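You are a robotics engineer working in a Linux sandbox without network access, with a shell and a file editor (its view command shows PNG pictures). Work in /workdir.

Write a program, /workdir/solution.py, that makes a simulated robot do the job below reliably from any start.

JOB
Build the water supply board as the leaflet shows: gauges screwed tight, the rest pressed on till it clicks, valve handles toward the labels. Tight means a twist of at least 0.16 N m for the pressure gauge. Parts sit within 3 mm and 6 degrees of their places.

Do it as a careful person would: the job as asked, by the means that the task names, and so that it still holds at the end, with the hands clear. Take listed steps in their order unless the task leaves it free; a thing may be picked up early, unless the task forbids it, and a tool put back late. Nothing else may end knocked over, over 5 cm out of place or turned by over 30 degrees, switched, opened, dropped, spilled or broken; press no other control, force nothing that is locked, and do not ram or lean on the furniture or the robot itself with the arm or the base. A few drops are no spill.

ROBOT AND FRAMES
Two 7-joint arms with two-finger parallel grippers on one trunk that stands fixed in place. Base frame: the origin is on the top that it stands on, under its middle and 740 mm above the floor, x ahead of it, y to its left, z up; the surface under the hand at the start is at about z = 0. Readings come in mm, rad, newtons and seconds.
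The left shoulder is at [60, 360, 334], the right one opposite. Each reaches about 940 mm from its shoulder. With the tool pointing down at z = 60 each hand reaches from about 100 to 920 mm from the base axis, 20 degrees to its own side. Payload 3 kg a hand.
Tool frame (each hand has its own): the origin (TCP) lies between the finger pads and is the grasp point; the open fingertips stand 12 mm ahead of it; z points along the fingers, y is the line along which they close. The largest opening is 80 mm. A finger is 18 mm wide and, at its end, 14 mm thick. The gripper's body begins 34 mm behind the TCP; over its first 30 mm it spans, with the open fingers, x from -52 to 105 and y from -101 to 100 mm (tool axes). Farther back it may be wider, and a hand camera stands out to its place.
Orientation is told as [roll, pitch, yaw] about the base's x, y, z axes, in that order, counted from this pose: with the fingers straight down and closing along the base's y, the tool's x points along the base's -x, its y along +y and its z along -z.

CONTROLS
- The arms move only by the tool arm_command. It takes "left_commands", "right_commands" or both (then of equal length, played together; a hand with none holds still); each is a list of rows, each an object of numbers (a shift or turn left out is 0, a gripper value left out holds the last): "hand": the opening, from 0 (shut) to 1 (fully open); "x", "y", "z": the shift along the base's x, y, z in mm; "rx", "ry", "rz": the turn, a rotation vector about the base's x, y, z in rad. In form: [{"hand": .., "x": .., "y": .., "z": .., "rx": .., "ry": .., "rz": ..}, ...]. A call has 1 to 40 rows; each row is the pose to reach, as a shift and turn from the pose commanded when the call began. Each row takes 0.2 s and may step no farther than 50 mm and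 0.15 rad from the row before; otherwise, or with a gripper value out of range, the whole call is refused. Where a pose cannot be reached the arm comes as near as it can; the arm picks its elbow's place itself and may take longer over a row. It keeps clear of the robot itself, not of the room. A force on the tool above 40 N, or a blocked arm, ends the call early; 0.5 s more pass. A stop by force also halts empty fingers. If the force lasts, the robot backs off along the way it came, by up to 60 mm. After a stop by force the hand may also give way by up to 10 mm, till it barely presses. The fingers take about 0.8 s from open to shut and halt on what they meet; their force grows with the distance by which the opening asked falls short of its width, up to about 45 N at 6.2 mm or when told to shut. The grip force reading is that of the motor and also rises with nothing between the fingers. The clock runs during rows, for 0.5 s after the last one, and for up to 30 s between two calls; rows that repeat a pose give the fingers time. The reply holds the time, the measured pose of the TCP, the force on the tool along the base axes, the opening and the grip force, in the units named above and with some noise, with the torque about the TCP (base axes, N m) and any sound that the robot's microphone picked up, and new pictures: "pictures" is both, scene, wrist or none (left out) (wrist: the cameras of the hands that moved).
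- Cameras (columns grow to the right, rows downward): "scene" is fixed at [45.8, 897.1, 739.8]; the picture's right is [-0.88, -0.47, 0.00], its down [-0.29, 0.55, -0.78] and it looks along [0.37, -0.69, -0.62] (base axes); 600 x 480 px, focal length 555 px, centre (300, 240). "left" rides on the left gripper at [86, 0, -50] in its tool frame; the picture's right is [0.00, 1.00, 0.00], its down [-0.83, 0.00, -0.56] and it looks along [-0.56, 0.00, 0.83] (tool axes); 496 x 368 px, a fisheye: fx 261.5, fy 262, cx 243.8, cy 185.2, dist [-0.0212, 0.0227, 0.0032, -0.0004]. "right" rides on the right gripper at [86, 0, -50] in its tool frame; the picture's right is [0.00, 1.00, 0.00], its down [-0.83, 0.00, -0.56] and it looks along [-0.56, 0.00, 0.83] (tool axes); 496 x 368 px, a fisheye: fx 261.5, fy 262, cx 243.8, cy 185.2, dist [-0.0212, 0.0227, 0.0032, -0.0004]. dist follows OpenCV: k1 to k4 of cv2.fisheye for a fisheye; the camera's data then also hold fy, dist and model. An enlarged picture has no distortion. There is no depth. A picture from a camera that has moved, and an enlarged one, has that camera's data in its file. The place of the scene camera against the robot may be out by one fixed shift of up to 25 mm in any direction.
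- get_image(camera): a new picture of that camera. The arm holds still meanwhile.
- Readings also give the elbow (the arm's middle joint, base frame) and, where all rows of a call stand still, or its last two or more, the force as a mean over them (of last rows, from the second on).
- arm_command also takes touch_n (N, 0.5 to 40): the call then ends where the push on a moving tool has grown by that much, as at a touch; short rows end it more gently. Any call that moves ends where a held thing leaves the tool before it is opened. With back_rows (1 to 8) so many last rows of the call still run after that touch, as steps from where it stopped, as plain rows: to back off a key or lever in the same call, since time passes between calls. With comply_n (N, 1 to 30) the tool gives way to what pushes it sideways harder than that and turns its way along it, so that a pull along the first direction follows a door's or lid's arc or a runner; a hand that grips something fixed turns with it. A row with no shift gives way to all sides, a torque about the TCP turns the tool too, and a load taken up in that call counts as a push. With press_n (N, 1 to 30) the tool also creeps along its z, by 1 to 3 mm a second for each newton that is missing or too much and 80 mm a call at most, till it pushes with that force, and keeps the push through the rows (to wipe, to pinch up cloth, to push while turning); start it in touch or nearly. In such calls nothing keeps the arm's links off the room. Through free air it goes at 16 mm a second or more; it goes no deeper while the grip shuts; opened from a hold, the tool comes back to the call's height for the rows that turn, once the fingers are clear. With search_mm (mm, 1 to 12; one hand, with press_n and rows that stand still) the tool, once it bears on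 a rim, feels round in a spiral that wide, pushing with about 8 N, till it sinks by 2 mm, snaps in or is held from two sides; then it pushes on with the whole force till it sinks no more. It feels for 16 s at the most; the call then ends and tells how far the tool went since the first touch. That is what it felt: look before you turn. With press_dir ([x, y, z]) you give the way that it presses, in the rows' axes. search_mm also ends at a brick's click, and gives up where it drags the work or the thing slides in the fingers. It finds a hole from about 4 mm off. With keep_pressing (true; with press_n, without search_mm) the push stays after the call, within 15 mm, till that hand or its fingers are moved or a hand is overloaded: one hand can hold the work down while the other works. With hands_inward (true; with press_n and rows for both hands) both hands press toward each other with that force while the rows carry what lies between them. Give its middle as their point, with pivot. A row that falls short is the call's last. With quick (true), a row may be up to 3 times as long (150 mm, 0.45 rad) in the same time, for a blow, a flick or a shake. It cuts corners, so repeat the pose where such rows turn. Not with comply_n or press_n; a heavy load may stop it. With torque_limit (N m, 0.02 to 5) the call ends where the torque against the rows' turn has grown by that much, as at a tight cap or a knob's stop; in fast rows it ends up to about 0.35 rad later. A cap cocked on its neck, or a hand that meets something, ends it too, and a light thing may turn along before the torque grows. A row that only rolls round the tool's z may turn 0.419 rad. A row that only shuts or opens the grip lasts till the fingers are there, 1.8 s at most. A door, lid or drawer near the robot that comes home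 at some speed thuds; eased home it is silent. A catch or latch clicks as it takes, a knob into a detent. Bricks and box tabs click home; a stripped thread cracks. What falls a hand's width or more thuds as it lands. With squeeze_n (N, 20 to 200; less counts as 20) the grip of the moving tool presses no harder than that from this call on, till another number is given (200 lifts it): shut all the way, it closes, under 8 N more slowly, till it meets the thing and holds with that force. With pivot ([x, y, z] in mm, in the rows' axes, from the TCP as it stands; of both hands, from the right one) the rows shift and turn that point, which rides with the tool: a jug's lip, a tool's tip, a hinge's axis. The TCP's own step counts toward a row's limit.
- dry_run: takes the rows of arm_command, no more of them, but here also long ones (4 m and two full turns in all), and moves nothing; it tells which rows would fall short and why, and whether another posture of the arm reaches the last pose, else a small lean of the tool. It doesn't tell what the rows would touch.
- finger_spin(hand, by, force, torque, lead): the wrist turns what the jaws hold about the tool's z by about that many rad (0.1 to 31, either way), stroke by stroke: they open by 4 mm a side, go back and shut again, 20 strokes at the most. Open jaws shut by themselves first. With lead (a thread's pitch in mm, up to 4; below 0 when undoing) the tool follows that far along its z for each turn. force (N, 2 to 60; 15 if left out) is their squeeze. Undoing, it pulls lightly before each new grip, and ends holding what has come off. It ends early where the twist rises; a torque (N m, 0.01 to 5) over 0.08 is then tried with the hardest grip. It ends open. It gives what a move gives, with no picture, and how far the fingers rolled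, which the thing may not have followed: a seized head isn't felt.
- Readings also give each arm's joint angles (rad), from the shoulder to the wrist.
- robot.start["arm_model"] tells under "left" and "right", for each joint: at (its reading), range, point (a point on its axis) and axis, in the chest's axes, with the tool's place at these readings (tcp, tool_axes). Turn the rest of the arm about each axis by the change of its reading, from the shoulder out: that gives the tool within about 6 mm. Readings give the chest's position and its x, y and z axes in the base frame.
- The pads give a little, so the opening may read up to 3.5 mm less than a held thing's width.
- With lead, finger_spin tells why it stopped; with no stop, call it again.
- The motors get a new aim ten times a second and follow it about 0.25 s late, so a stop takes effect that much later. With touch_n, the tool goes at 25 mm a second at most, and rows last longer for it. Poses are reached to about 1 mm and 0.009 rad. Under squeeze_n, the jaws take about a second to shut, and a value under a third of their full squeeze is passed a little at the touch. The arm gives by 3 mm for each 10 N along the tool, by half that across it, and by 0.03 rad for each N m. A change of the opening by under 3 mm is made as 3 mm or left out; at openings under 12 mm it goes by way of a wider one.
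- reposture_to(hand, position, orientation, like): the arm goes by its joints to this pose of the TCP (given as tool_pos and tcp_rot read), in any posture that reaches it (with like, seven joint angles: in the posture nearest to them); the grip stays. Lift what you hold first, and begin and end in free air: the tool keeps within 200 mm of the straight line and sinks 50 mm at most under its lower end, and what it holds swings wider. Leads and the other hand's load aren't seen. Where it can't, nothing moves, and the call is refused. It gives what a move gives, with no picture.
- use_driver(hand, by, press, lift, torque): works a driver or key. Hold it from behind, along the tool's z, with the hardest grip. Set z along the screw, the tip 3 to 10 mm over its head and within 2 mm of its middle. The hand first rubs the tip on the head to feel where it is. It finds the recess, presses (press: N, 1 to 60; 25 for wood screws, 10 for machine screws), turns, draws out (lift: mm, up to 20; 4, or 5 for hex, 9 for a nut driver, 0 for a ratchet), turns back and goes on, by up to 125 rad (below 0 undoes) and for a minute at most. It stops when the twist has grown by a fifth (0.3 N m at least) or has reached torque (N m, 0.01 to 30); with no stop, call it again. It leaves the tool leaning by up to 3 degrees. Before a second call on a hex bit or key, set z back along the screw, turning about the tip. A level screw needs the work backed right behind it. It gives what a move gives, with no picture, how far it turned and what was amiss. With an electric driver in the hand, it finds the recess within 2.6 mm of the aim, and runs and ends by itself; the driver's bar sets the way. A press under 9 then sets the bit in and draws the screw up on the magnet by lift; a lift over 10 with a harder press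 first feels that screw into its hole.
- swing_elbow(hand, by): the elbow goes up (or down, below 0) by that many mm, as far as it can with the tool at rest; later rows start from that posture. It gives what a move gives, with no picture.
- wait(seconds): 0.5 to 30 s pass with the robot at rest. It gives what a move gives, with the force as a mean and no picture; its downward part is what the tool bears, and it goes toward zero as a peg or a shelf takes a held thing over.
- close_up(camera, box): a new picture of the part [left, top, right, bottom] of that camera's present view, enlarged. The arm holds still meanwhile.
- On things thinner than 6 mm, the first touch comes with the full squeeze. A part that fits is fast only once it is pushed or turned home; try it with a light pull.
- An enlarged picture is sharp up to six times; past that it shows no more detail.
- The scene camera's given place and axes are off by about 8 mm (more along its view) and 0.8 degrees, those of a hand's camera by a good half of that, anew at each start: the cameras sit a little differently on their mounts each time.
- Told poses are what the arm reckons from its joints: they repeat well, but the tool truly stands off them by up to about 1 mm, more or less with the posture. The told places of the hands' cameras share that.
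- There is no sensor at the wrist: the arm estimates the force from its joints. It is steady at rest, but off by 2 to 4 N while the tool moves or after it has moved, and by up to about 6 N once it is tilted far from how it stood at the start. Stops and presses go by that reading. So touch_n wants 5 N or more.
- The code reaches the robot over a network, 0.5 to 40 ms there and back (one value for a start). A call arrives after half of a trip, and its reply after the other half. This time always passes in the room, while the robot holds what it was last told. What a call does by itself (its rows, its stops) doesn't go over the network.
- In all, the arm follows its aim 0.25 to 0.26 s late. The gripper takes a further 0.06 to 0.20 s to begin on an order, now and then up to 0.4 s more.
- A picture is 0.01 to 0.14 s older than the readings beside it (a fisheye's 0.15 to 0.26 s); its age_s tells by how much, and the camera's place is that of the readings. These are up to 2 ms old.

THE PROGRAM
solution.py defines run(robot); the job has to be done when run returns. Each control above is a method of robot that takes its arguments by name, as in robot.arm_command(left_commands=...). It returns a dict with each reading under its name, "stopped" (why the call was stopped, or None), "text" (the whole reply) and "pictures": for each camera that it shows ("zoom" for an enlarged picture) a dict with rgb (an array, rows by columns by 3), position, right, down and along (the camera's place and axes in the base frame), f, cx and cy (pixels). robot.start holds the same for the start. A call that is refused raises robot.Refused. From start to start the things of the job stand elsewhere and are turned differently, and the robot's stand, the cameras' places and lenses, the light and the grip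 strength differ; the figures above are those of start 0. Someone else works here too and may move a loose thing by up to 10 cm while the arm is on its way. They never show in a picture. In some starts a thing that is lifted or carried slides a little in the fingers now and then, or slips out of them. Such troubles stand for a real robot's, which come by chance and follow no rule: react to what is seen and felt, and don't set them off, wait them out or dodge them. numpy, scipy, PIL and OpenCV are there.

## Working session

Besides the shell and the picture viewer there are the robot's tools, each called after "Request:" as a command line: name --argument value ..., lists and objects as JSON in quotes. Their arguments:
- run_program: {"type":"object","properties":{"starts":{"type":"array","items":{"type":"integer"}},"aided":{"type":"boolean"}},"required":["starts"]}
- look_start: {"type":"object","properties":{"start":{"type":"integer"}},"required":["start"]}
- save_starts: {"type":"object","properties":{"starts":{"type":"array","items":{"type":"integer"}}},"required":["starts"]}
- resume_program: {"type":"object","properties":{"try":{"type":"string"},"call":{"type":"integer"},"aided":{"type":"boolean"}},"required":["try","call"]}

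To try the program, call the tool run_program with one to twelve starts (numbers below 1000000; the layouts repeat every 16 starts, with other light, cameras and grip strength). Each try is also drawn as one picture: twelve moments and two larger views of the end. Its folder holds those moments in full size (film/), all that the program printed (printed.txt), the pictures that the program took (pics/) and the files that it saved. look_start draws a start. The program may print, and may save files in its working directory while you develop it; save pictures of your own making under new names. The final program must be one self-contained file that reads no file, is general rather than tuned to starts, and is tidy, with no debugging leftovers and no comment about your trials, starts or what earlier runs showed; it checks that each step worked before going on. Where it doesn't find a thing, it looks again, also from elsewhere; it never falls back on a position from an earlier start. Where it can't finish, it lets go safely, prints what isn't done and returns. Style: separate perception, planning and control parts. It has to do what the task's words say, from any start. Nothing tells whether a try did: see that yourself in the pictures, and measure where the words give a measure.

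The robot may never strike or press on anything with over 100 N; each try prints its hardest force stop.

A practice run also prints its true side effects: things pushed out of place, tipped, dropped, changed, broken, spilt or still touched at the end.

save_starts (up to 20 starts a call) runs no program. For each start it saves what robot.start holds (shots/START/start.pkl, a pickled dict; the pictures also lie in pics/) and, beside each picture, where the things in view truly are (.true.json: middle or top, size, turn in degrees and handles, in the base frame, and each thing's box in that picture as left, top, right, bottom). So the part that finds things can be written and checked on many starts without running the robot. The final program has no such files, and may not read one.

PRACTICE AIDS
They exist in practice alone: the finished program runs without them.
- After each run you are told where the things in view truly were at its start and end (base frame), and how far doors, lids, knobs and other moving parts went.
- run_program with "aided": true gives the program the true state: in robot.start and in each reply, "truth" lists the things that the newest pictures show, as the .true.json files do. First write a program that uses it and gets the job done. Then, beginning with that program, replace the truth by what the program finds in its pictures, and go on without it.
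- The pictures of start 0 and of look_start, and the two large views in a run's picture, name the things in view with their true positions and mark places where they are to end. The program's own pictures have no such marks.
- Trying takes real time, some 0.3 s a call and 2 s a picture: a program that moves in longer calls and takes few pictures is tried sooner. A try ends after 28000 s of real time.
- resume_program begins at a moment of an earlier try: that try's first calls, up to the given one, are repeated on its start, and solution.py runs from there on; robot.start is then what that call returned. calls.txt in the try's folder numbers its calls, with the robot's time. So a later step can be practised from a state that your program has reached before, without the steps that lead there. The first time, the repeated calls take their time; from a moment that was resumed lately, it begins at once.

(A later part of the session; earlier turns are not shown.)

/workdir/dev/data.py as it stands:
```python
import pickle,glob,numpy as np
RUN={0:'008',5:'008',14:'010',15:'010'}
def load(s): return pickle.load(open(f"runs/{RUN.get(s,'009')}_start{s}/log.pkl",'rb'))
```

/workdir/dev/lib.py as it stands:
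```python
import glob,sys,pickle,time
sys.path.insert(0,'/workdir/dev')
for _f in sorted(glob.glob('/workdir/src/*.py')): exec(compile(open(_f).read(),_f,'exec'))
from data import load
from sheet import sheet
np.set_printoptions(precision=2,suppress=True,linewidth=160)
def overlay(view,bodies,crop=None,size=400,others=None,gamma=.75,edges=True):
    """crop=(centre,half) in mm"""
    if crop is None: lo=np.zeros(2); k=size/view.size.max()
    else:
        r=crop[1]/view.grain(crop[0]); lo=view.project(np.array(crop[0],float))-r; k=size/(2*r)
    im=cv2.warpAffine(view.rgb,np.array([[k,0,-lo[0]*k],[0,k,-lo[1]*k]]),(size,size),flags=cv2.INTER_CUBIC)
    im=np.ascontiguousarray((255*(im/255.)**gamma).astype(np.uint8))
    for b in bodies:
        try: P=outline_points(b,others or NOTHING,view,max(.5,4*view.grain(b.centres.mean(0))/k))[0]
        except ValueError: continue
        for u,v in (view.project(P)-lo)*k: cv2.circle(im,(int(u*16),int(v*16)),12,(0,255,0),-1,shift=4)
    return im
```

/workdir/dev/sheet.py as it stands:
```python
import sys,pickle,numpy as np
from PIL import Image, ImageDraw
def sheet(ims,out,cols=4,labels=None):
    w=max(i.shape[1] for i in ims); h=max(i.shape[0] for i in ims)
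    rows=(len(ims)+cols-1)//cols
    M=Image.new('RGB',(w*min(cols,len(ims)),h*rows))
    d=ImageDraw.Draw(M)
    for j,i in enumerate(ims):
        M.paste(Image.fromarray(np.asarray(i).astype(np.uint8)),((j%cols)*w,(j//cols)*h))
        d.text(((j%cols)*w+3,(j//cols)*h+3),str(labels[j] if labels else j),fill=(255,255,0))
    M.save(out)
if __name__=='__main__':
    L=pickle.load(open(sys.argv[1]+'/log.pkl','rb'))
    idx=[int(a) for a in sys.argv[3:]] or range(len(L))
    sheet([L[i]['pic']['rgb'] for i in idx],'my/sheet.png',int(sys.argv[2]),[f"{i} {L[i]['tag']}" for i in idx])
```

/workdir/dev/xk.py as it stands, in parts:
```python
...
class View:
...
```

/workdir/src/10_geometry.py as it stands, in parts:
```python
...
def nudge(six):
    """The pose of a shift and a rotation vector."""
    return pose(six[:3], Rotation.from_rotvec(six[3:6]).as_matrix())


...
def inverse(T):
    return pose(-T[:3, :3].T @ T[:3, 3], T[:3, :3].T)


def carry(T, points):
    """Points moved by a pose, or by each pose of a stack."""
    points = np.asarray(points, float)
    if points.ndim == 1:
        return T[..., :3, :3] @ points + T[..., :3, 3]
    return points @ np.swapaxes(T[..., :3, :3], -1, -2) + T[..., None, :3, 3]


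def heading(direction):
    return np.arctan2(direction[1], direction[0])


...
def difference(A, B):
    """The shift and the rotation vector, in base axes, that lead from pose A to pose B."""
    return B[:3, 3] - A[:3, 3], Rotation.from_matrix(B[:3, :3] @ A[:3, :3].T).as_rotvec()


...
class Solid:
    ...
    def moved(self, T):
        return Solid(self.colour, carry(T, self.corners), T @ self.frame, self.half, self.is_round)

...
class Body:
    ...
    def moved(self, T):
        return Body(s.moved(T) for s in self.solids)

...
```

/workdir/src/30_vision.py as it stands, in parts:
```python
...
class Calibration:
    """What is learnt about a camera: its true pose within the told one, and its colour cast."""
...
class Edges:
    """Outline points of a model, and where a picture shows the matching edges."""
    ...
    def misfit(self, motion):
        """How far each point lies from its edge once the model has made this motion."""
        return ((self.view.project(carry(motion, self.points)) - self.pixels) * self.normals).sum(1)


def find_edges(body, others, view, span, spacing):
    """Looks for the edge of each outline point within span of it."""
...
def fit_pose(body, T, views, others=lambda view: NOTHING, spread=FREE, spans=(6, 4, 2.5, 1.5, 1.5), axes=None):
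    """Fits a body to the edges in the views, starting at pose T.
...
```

View /workdir/my/sheet.png

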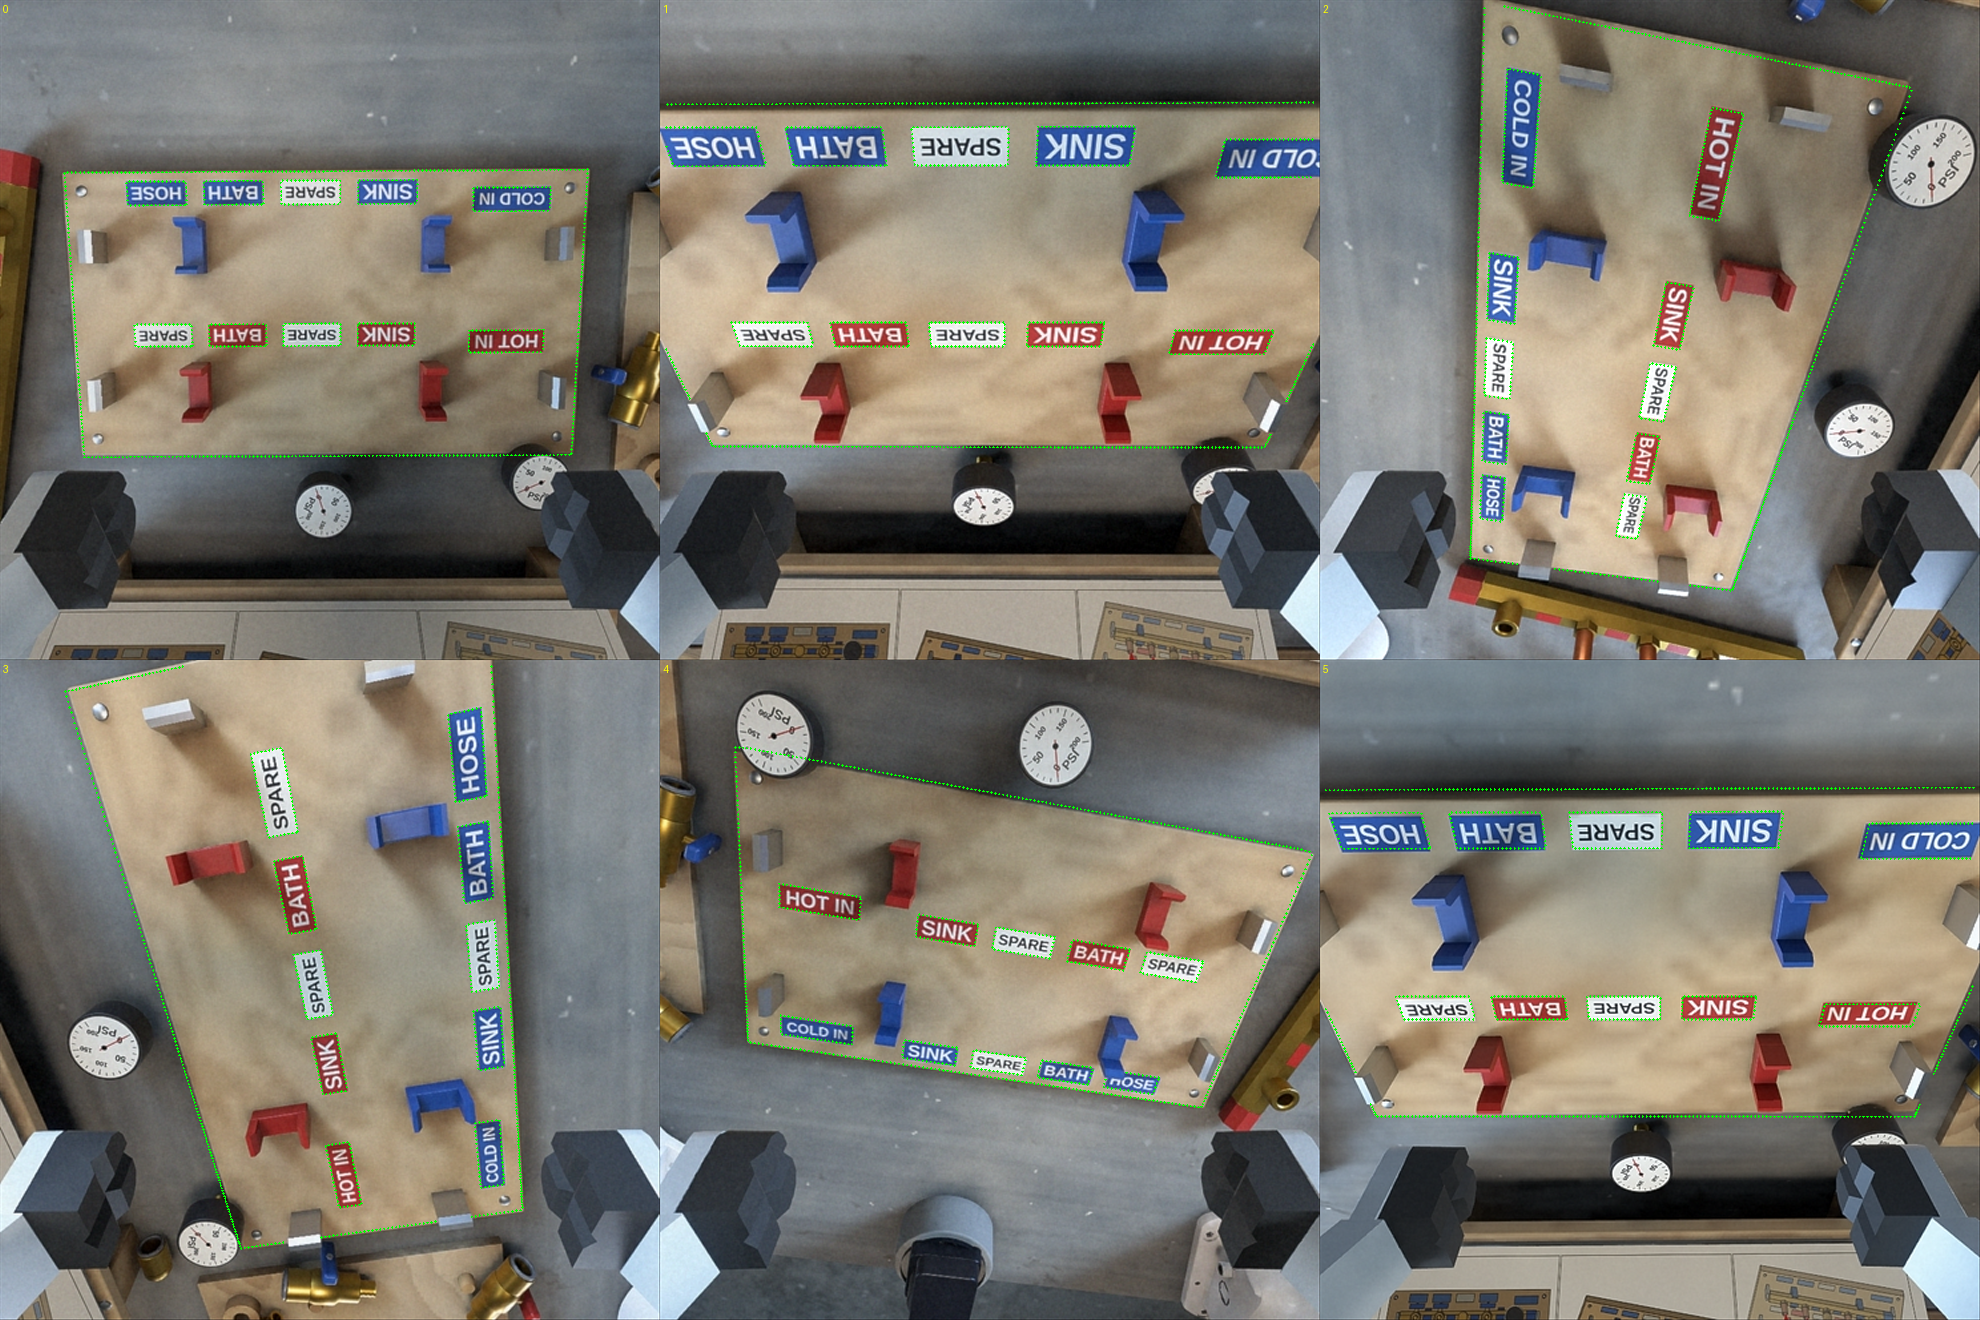

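```bash
cd /workdir; cat > my/t.py <<'EOF'
exec(open('/workdir/dev/lib.py').read())
K={}; exec(open('dev/xk.py').read(),K)
from scipy.optimize import least_squares
C=pickle.load(open('my/cal.pkl','rb'))
for s in (7,11,15,0):
    L=load(s); B,c=C[s]; cal={h:Calibration(*c[h]) for h in c}
    E=[e for e in L if e['tag']=='cal'][1::2]; V=[View(e['pic'],cal[e['cam']]) for e in E]
    ed=[];Ts=[]
    for v,e in zip(V,E):
        T,sc=fit_pose(BOARD_FACE,B,[v],lambda v:BOARD_FITTINGS.moved(B),spans=(4,2.5,1.5,1.5)); d,w=difference(B,T)
        if s==11: print(e['cam'],d,w/DEG,np.round(sc,2),e['pic'].get('age_s'))
        x=find_edges(BOARD_FACE.moved(T),BOARD_FITTINGS.moved(T),v,1.5,4); k=(x.strength>.4)&(abs(x.misfit(np.eye(4)))<.6)
        ed.append(Edges(v,carry(inverse(T),x.points[k]),x.pixels[k],x.normals[k],x.strength[k],x.noise))
    told=[v.told.copy() for v in V]
    for mode in ('base','joints','focal','both'):
        def res(x):
            T=B@nudge(np.r_[x[:3],0,0,x[3]]); r=[]
            for v,e,d,t in zip(V,E,ed,told):
                h=e['cam']; o=4 if h=='left' else 18; q=np.array(e['state'][h+'_joint angles'])
                dq=x[o+6:o+13]*(mode in('joints','both')); M=K['frames'](h,q+dq)[-1]@inverse(K['frames'](h,q)[-1])
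                v.frame=M@t@nudge(x[o:o+6]); v.eye=v.frame[:3,3]
                v.focal=np.array([e['pic']['f']]*2)*(1+x[o+13]*(mode in('focal','both')))
                r.append(d.misfit(T))
            return np.r_[np.concatenate(r),x[10:17]/.003,x[24:31]/.003,x[2]/.3,x[17],x[31]]
        R=least_squares(res,np.zeros(32),x_scale='jac'); x=R.x
        print(s,mode,'rms',round(np.sqrt(np.mean(R.fun**2)),3),'B',B[:3,3]+x[:3],round((heading(B[:3,0])+x[3])/DEG,2),x[4:7],x[7:10]/DEG,x[10:17]*1e3,round(x[17],4),'|',x[18:21],x[21:24]/DEG,x[24:31]*1e3,round(x[31],4))
EOF
python3 my/t.py | sed 's/  */ /g'
```

```text
7 base rms 0.891 B [330.77 -5.21 1.06] 1.0 [ -2.73 1.6 -11.95] [-0.24 0.44 -1.35] [ 0. 0. -0. 0. -0. -0. 0.] -0.0 | [ 1.19 -1.78 10.04] [ 0.15 0.12 -0.92] [0. 0. 0. 0. 0. 0. 0.] 0.0
7 joints rms 0.623 B [334.96 -5.1 -0.71] 0.43 [ 0.77 -1.06 -8.59] [-0.38 -0.05 -0.65] [-0.71 -0.83 -5.74 -2.62 -3.87 -2.57 -0.33] 0.0 | [ 2.19 -1.76 13.27] [ 0.32 -0.01 -0.24] [ 2.1 -0.57 -3.4 -2.77 -6.83 -1.97 -0.05] 0.0
7 focal rms 0.891 B [330.76 -5.21 0.93] 0.99 [ -2.74 1.47 -13. ] [-0.26 0.44 -1.34] [-0. -0. 0. -0. -0. 0. 0.] 0.0034 | [ 1.22 -1.91 9.72] [ 0.13 0.11 -0.91] [0. 0. 0. 0. 0. 0. 0.] 0.0014
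7 both rms 0.622 B [335.06 -4.95 -0.7 ] 0.43 [ 0.84 -1.13 -8.85] [-0.39 -0.06 -0.63] [-0.94 -0.99 -5.87 -2.58 -3.92 -2.42 -0.33] 0.0008 | [ 2.22 -1.57 14.29] [ 0.35 -0.01 -0.24] [ 1.73 -0.12 -3. -2.89 -6.76 -2.45 -0.12] -0.0034
left [-0.47 -0.27 0.77] [ 0.01 1.39 -0.07] [0.67] 0.187
left [-0.76 0.13 1.1 ] [0.21 0.52 0.15] [0.82] 0.186
left [-0.39 0.75 -0.68] [0.14 1.02 0.03] [0.68] 0.201
left [-0.63 -0.11 0.73] [0.54 0.99 0.05] [0.79] 0.208
left [-1.07 -0.6 -0.84] [0.17 1.5 0.04] [0.75] 0.185
right [ 1.17 0.66 -0.94] [-0.51 1.31 -0.19] [0.7] 0.216
right [ 0.57 -0.49 -0.96] [-0.6 0.49 0.1 ] [0.78] 0.224
right [ 0.84 -0.77 -0.72] [ 0.26 0.67 -0.33] [0.73] 0.24
right [ 1.89 0.2 -1.15] [-0.06 1. -0.04] [0.69] 0.213
right [-0.19 0.71 -2.13] [ 0.12 0.73 -0.21] [0.71] 0.224
11 base rms 0.905 B [330.18 -5.31 -0.3 ] 0.39 [-3.62 4.83 6.44] [-0.55 0.19 -0.26] [ 0. -0. -0. -0. -0. 0. -0.] 0.0 | [-2.01 -1.12 -5.26] [-0.05 0.04 -0.31] [0. 0. 0. 0. 0. 0. 0.] 0.0
11 joints rms 0.519 B [335.35 -5.59 -0.29] -0.04 [-0.35 2.72 9.16] [-0.66 -0.35 0.64] [-6.24 -1.59 -3.4 -3.64 -0.75 -2.55 0.5 ] 0.0 | [-1.75 -1.24 -2.49] [ 0.08 0.02 -0.04] [-1.15 -4.93 -3.94 -3.24 -4.64 1.83 0.19] 0.0
11 focal rms 0.895 B [330.22 -5.28 0.14] 0.43 [-3.72 5.29 7.83] [-0.5 0.21 -0.3 ] [-0. -0. -0. -0. -0. -0. -0.] -0.0054 | [-2.18 -0.82 -1.02] [-0.01 0.06 -0.34] [0. 0. 0. 0. 0. 0. 0.] -0.0139
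11 both rms 0.505 B [335.91 -4.94 -0.31] -0.02 [-0.11 2.65 9.25] [-0.67 -0.38 0.7 ] [-7.74 -1.77 -3.58 -3.45 -1. -2.36 0.54] -0.0003 | [-1.6 -0.62 2.36] [ 0.17 0.01 -0.08] [-3.15 -2.83 -2.14 -3.94 -4.19 -0.21 0.07] -0.0155
15 base rms 0.923 B [331.05 -54.65 0.07] -0.27 [ 5.27 -6.32 9.22] [-1.16 -0.06 -0.02] [ 0. -0. 0. -0. -0. -0. -0.] -0.0 | [ 4.16 1.77 -11.8 ] [-0.12 -0.3 0.06] [0. 0. 0. 0. 0. 0. 0.] 0.0
15 joints rms 0.708 B [335.83 -57.18 0.43] 0.3 [ 3.69 -4.65 10.69] [-0.83 0.18 -0.06] [-4.27 -0.19 -2.94 -3.85 5.49 -2.03 0.31] 0.0 | [ 0.59 0.12 -10.83] [-0.3 0.22 -0.82] [-6.99 -0.92 -4.12 -2.03 -2.92 1.63 0.28] 0.0
15 focal rms 0.919 B [331.1 -54.66 0.16] -0.22 [ 5.15 -6.24 7.31] [-1.16 -0.04 -0.07] [-0. 0. -0. -0. 0. -0. 0.] 0.0055 | [ 3.92 1.89 -9.16] [-0.1 -0.27 0.02] [0. 0. 0. 0. 0. 0. 0.] -0.0079
15 both rms 0.705 B [336.14 -57.1 0.44] 0.37 [ 3.66 -4.21 12.45] [-0.77 0.18 -0.1 ] [-4.94 0.46 -2.55 -3.75 5.43 -2.79 0.36] -0.0061 | [ 0.37 0.42 -9.24] [-0.26 0.26 -0.89] [-7.65 -0.43 -3.65 -2.13 -2.9 0.99 0.31] -0.005
0 base rms 0.84 B [330.7 -4.19 0.15] -0.55 [-0.24 -4.76 12.41] [-0.26 -0.16 0.56] [-0. -0. 0. -0. -0. -0. 0.] -0.0 | [ 0.04 -1.77 -1.34] [ 0.07 -0.45 0.37] [0. 0. 0. 0. 0. 0. 0.] 0.0
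0 joints rms 0.614 B [332.51 -6.12 -0.66] -0.18 [-0.92 -4. 14.44] [-0.02 -0.01 -0.06] [ 7.31 -1.11 -3.86 -1.46 -2.91 -3.83 -0.56] -0.0 | [-1.3 -3.15 -0.74] [-0.05 -0.23 -0.05] [-5.6 0.65 2.95 -0.79 -3.28 -1.05 0.14] 0.0
0 focal rms 0.839 B [330.69 -4.19 0.14] -0.55 [-0.23 -4.77 12.55] [-0.26 -0.16 0.56] [ 0. -0. 0. 0. 0. -0. -0.] -0.0004 | [ 0.04 -1.78 -1.67] [ 0.07 -0.45 0.37] [0. 0. 0. 0. 0. 0. 0.] 0.001
0 both rms 0.611 B [332.42 -6.49 -0.65] -0.17 [-1.07 -3.64 16.14] [ 0.03 0. -0.1 ] [ 7.31 -0.33 -3.15 -1.59 -2.85 -4.6 -0.56] -0.0058 | [-1.46 -3.53 -2.42] [-0.1 -0.21 -0.05] [-5.25 -0.17 2.3 -0.55 -3.49 -0.15 0.1 ] 0.0055
```

```bash
cd /workdir; ls; ls src dev my runs | head -120; wc -l src/* dev/*
```

```text
dev
my
pics
runs
shots
solution.py
src
start0
dev:
cal_off.py
data.py
k1.py
lib.py
sheet.py
t_cal.py
x1.py
x10.py
x11.py
x12.py
x13.py
x2.py
x3.py
x4.py
x5.py
x6.py
x7.py
x8.py
x9.py
x_base.py
x_kin.py
x_view.py
xk.py

my:
brd.png
cal.pkl
cal2.py
leaf.png
m0.png
m1.png
m2.png
m3.png
o.png
s0.png
sheet.png
t.py
truths.py

runs:
002_start7
003_start7
004_start7
005_start7
006_start7
007_start7
008_start0
008_start5
009_start1
009_start10
009_start11
009_start12
009_start13
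009_start2
009_start3
009_start4
009_start6
009_start7
009_start8
009_start9
010_start14
010_start15
011_start7
012_start7
013_start7
014_start7
015_start7
016_start7
017_start7
018_start7
019_start7
020_start7
021_start7
022_start7

src:
00_head.py
10_geometry.py
20_models.py
30_vision.py
35_perception.py
   12 src/00_head.py
  146 src/10_geometry.py
   65 src/20_models.py
  245 src/30_vision.py
   88 src/35_perception.py
   47 dev/cal_off.py
    3 dev/data.py
   24 dev/k1.py
   18 dev/lib.py
   15 dev/sheet.py
   10 dev/t_cal.py
   26 dev/x1.py
   11 dev/x10.py
   28 dev/x11.py
   22 dev/x12.py
   15 dev/x13.py
   32 dev/x2.py
   32 dev/x3.py
   12 dev/x4.py
   28 dev/x5.py
   22 dev/x6.py
   22 dev/x7.py
   18 dev/x8.py
    8 dev/x9.py
   42 dev/x_base.py
   53 dev/x_kin.py
   59 dev/x_view.py
  154 dev/xk.py
 1257 total
```

```bash
cd /workdir; cat src/00_head.py src/10_geometry.py src/20_models.py
```

```text
"""Builds the water supply board: headers into their clips, then end stops and gauges, then valves.

Lengths are in mm, angles in rad and poses are 4 x 4 matrices in the base frame.
The file runs from the general to the particular: geometry, models, perception, planning, control, job.
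"""
import itertools
from dataclasses import dataclass, field
from functools import lru_cache

import cv2
import numpy as np
from scipy.spatial.transform import Rotation


# ======================================================================================================
# Geometry
# ======================================================================================================

EX, EY, UP = np.eye(3)
DEG = np.pi / 180


def unit(v):
    v = np.asarray(v, float)
    return v / (np.linalg.norm(v, axis=-1, keepdims=True) + 1e-12)


def pose(position=(0, 0, 0), axes=None):
    T = np.eye(4)
    T[:3, 3] = position
    if axes is not None:
        T[:3, :3] = axes
    return T


def shift(x=0.0, y=0.0, z=0.0):
    return pose((x, y, z))


def turn(axis, angle):
    return pose(axes=Rotation.from_rotvec(np.asarray(axis, float) * angle).as_matrix())


def nudge(six):
    """The pose of a shift and a rotation vector."""
    return pose(six[:3], Rotation.from_rotvec(six[3:6]).as_matrix())


def axes_from(z, x):
    """Axes with this z, and with x as near as can be to the given one."""
    z = unit(z)
    x = unit(x - z * np.dot(x, z))
    return np.stack([x, np.cross(z, x), z], 1)


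def inverse(T):
    return pose(-T[:3, :3].T @ T[:3, 3], T[:3, :3].T)


def carry(T, points):
    """Points moved by a pose, or by each pose of a stack."""
    points = np.asarray(points, float)
    if points.ndim == 1:
        return T[..., :3, :3] @ points + T[..., :3, 3]
    return points @ np.swapaxes(T[..., :3, :3], -1, -2) + T[..., None, :3, 3]


def heading(direction):
    return np.arctan2(direction[1], direction[0])


def angle_between(a, b):
    return np.arccos(np.clip(unit(a) @ unit(b), -1, 1))


def difference(A, B):
    """The shift and the rotation vector, in base axes, that lead from pose A to pose B."""
    return B[:3, 3] - A[:3, 3], Rotation.from_matrix(B[:3, :3] @ A[:3, :3].T).as_rotvec()


def ramp(value, low, high):
    return np.clip((value - low) / (high - low), 0, 1)


@dataclass
class Solid:
    """A convex piece: its corners give its outline, a box or a cylinder round it gives its bulk."""
    colour: str
    corners: np.ndarray
    frame: np.ndarray
    half: np.ndarray
    is_round: bool

    def moved(self, T):
        return Solid(self.colour, carry(T, self.corners), T @ self.frame, self.half, self.is_round)

    def skin(self, spacing):
        """Points spread over the surface of the bulk."""
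        ticks = [np.linspace(-h, h, int(np.ceil(2 * h / spacing)) + 1) for h in self.half]
        grid = np.stack(np.meshgrid(*ticks), -1).reshape(-1, 3)
        grid = grid[np.isclose(np.abs(grid), self.half).any(1)]
        if self.is_round:
            grid[:, :2] = unit(grid[:, :2]) * np.abs(grid[:, :2]).max(1, keepdims=True)
        return carry(self.frame, grid)


def block(colour, x, y, z):
    """A box given by its extent along each axis."""
    low, high = np.array([x, y, z], float).T
    return Solid(colour, np.array(list(itertools.product(x, y, z)), float), pose((low + high) / 2),
                 (high - low) / 2, False)


def lathe(colour, *profile, sides=24):
    """A solid of revolution about z, given by (z, radius) pairs."""
    angles = (np.arange(sides) + 0.5) * 2 * np.pi / sides
    corners = np.array([(r * np.cos(a), r * np.sin(a), z) for z, r in profile for a in angles])
    heights, radii = np.array(profile, float).T
    half = np.array([radii.max(), radii.max(), np.ptp(heights) / 2])
    return Solid(colour, corners, shift(z=heights.min() + half[2]), half, True)


class Body:
    """A union of solids."""

    def __init__(self, solids):
        self.solids = list(solids)
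        self.frames = np.array([s.frame for s in self.solids]).reshape(-1, 4, 4)
        self.halves = np.array([s.half for s in self.solids]).reshape(-1, 3)
        self.is_round = np.array([s.is_round for s in self.solids], bool)
        self.centres = self.frames[:, :3, 3]

    def __add__(self, other):
        return Body(self.solids + other.solids)

    def moved(self, T):
        return Body(s.moved(T) for s in self.solids)

    def corners(self):
        return np.concatenate([s.corners for s in self.solids])

    def skin(self, spacing):
        return np.concatenate([s.skin(spacing) for s in self.solids])

    def distance(self, points, reach=60.0):
        """The signed distance from each point to the bulk; exact up to reach."""
        flat = points.reshape(-1, 3).astype(np.float32)
        nearest = np.full(len(flat), reach, np.float32)
        extents = np.einsum('kij,kj->ki', np.abs(self.frames[:, :3, :3]), self.halves) + reach
        near = ((self.centres + extents > flat.min(0)) & (self.centres - extents < flat.max(0))).all(1)
        for k in np.flatnonzero(near):
            axes = self.frames[k, :3, :3].T.astype(np.float32)
            x, y, z = np.abs(axes @ flat.T - (axes @ self.centres[k]).astype(np.float32)[:, None])
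            hx, hy, hz = self.halves[k].astype(np.float32)
            gaps = (np.hypot(x, y) - hx, z - hz) if self.is_round[k] else (x - hx, y - hy, z - hz)
            outside = np.sqrt(sum(np.maximum(g, 0) ** 2 for g in gaps))
            np.minimum(nearest, outside + np.minimum(np.maximum.reduce(gaps), 0), out=nearest)
        return nearest.reshape(points.shape[:-1])


# ======================================================================================================
# Models: the parts, the workplace and the robot
# ======================================================================================================

# A fitting's frame has its origin in the mouth (a gauge's: the end of the thread) and z along its axis.
# A valve's handle stands out along x. A header's frame has its origin under its middle, z along the
# stubs and y toward the coloured end, like the board's.
STUB_Y = (48, -12, -72, -132)
PORT_Y = 118
STUB_TOP, PORT_TOP = 64, 46
ROW_X = {'red': 56, 'blue': -56}
BOARD_TOP, CLIP_FLOOR = 18, 30
ALONG_X, ALONG_Y = turn(EY, np.pi / 2), turn(EX, -np.pi / 2)


def bar(colour, start, end):
    """A length of a header's octagonal bar."""
    radius = 14 / np.cos(np.pi / 8)
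    return lathe(colour, (start, radius), (end, radius), sides=8).moved(shift(z=14) @ ALONG_Y)


def header_body(colour):
    cuts = (-172, -102, -42, 18, 83, 148)
    solids = [bar('brass', a, b) for a, b in zip(cuts, cuts[1:])] + [bar(colour, 148, 172)]
    solids.append(lathe('brass', (26, 11), (PORT_TOP, 11)).moved(shift(y=PORT_Y)))
    for y in STUB_Y:
        solids.append(lathe('brass', (26, 11.2), (34, 11.2), sides=6).moved(shift(y=y) @ turn(UP, np.pi / 6)))
        solids.append(lathe('copper', (34, 8), (62.5, 8), (STUB_TOP, 6.7)).moved(shift(y=y)))
    return Body(solids)


def valve_body(colour):
    return Body([lathe('grey', (0, 11), (2.5, 11)),
                 lathe('brass', (2.5, 12), (22, 12)),
                 lathe('brass', (22, 12), (26, 13.3), (38, 14), (45, 13.5), (50, 11)),
                 lathe('brass', (50, 11), (65, 11)),
                 lathe('brass', (65, 6), (78, 6)),
                 lathe('brass', (13, 4.5), (22, 4.5), sides=12).moved(shift(z=36) @ ALONG_X),
                 block(colour, (22, 30), (-19, 19), (31, 41))])


STOP_BODY = Body([lathe('grey', (0, 11), (2.5, 11)),
                  lathe('brass', (2.5, 12), (22, 12)),
                  lathe('brass', (22, 12), (26, 11.8), (29.5, 9.5), (31, 7))])
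GAUGE_BODY = Body([lathe('brass', (0, 6.4), (14, 6.4)),
                   lathe('brass', (14, 8), (20, 8)),
                   lathe('black', (20, 23), (21, 24), (43, 24), (44, 23)),
                   lathe('white', (44, 21.5), (44.1, 21.5))])


def label(colour, x, y, length):
    return block(colour, (x - 9, x + 9), (y - length / 2, y + length / 2), (BOARD_TOP, BOARD_TOP + 0.3))


VALVE_STUBS = {'red': (0, 2), 'blue': (0, 2, 3)}
BOARD_FACE = Body([block('wood', (-115, 115), (-203, 203), (0, BOARD_TOP))]
                  + [label(colour if k in VALVE_STUBS[colour] else 'paper', x - 43, y, 46)
                     for colour, x in ROW_X.items() for k, y in enumerate(STUB_Y)]
                  + [label(colour, x - 37, 145, 60) for colour, x in ROW_X.items()])
BOARD_FITTINGS = Body([block(colour, (x - 20.5, x + 20.5), (y - 8, y + 8), (BOARD_TOP, 50))
                       for colour, x in ROW_X.items() for y in (83, -102)]
                      + [block('grey', (x - 12, x + 12), (y - 4, y + 4), (BOARD_TOP, 48))
                         for x in ROW_X.values() for y in (176.4, -176.4)])
```

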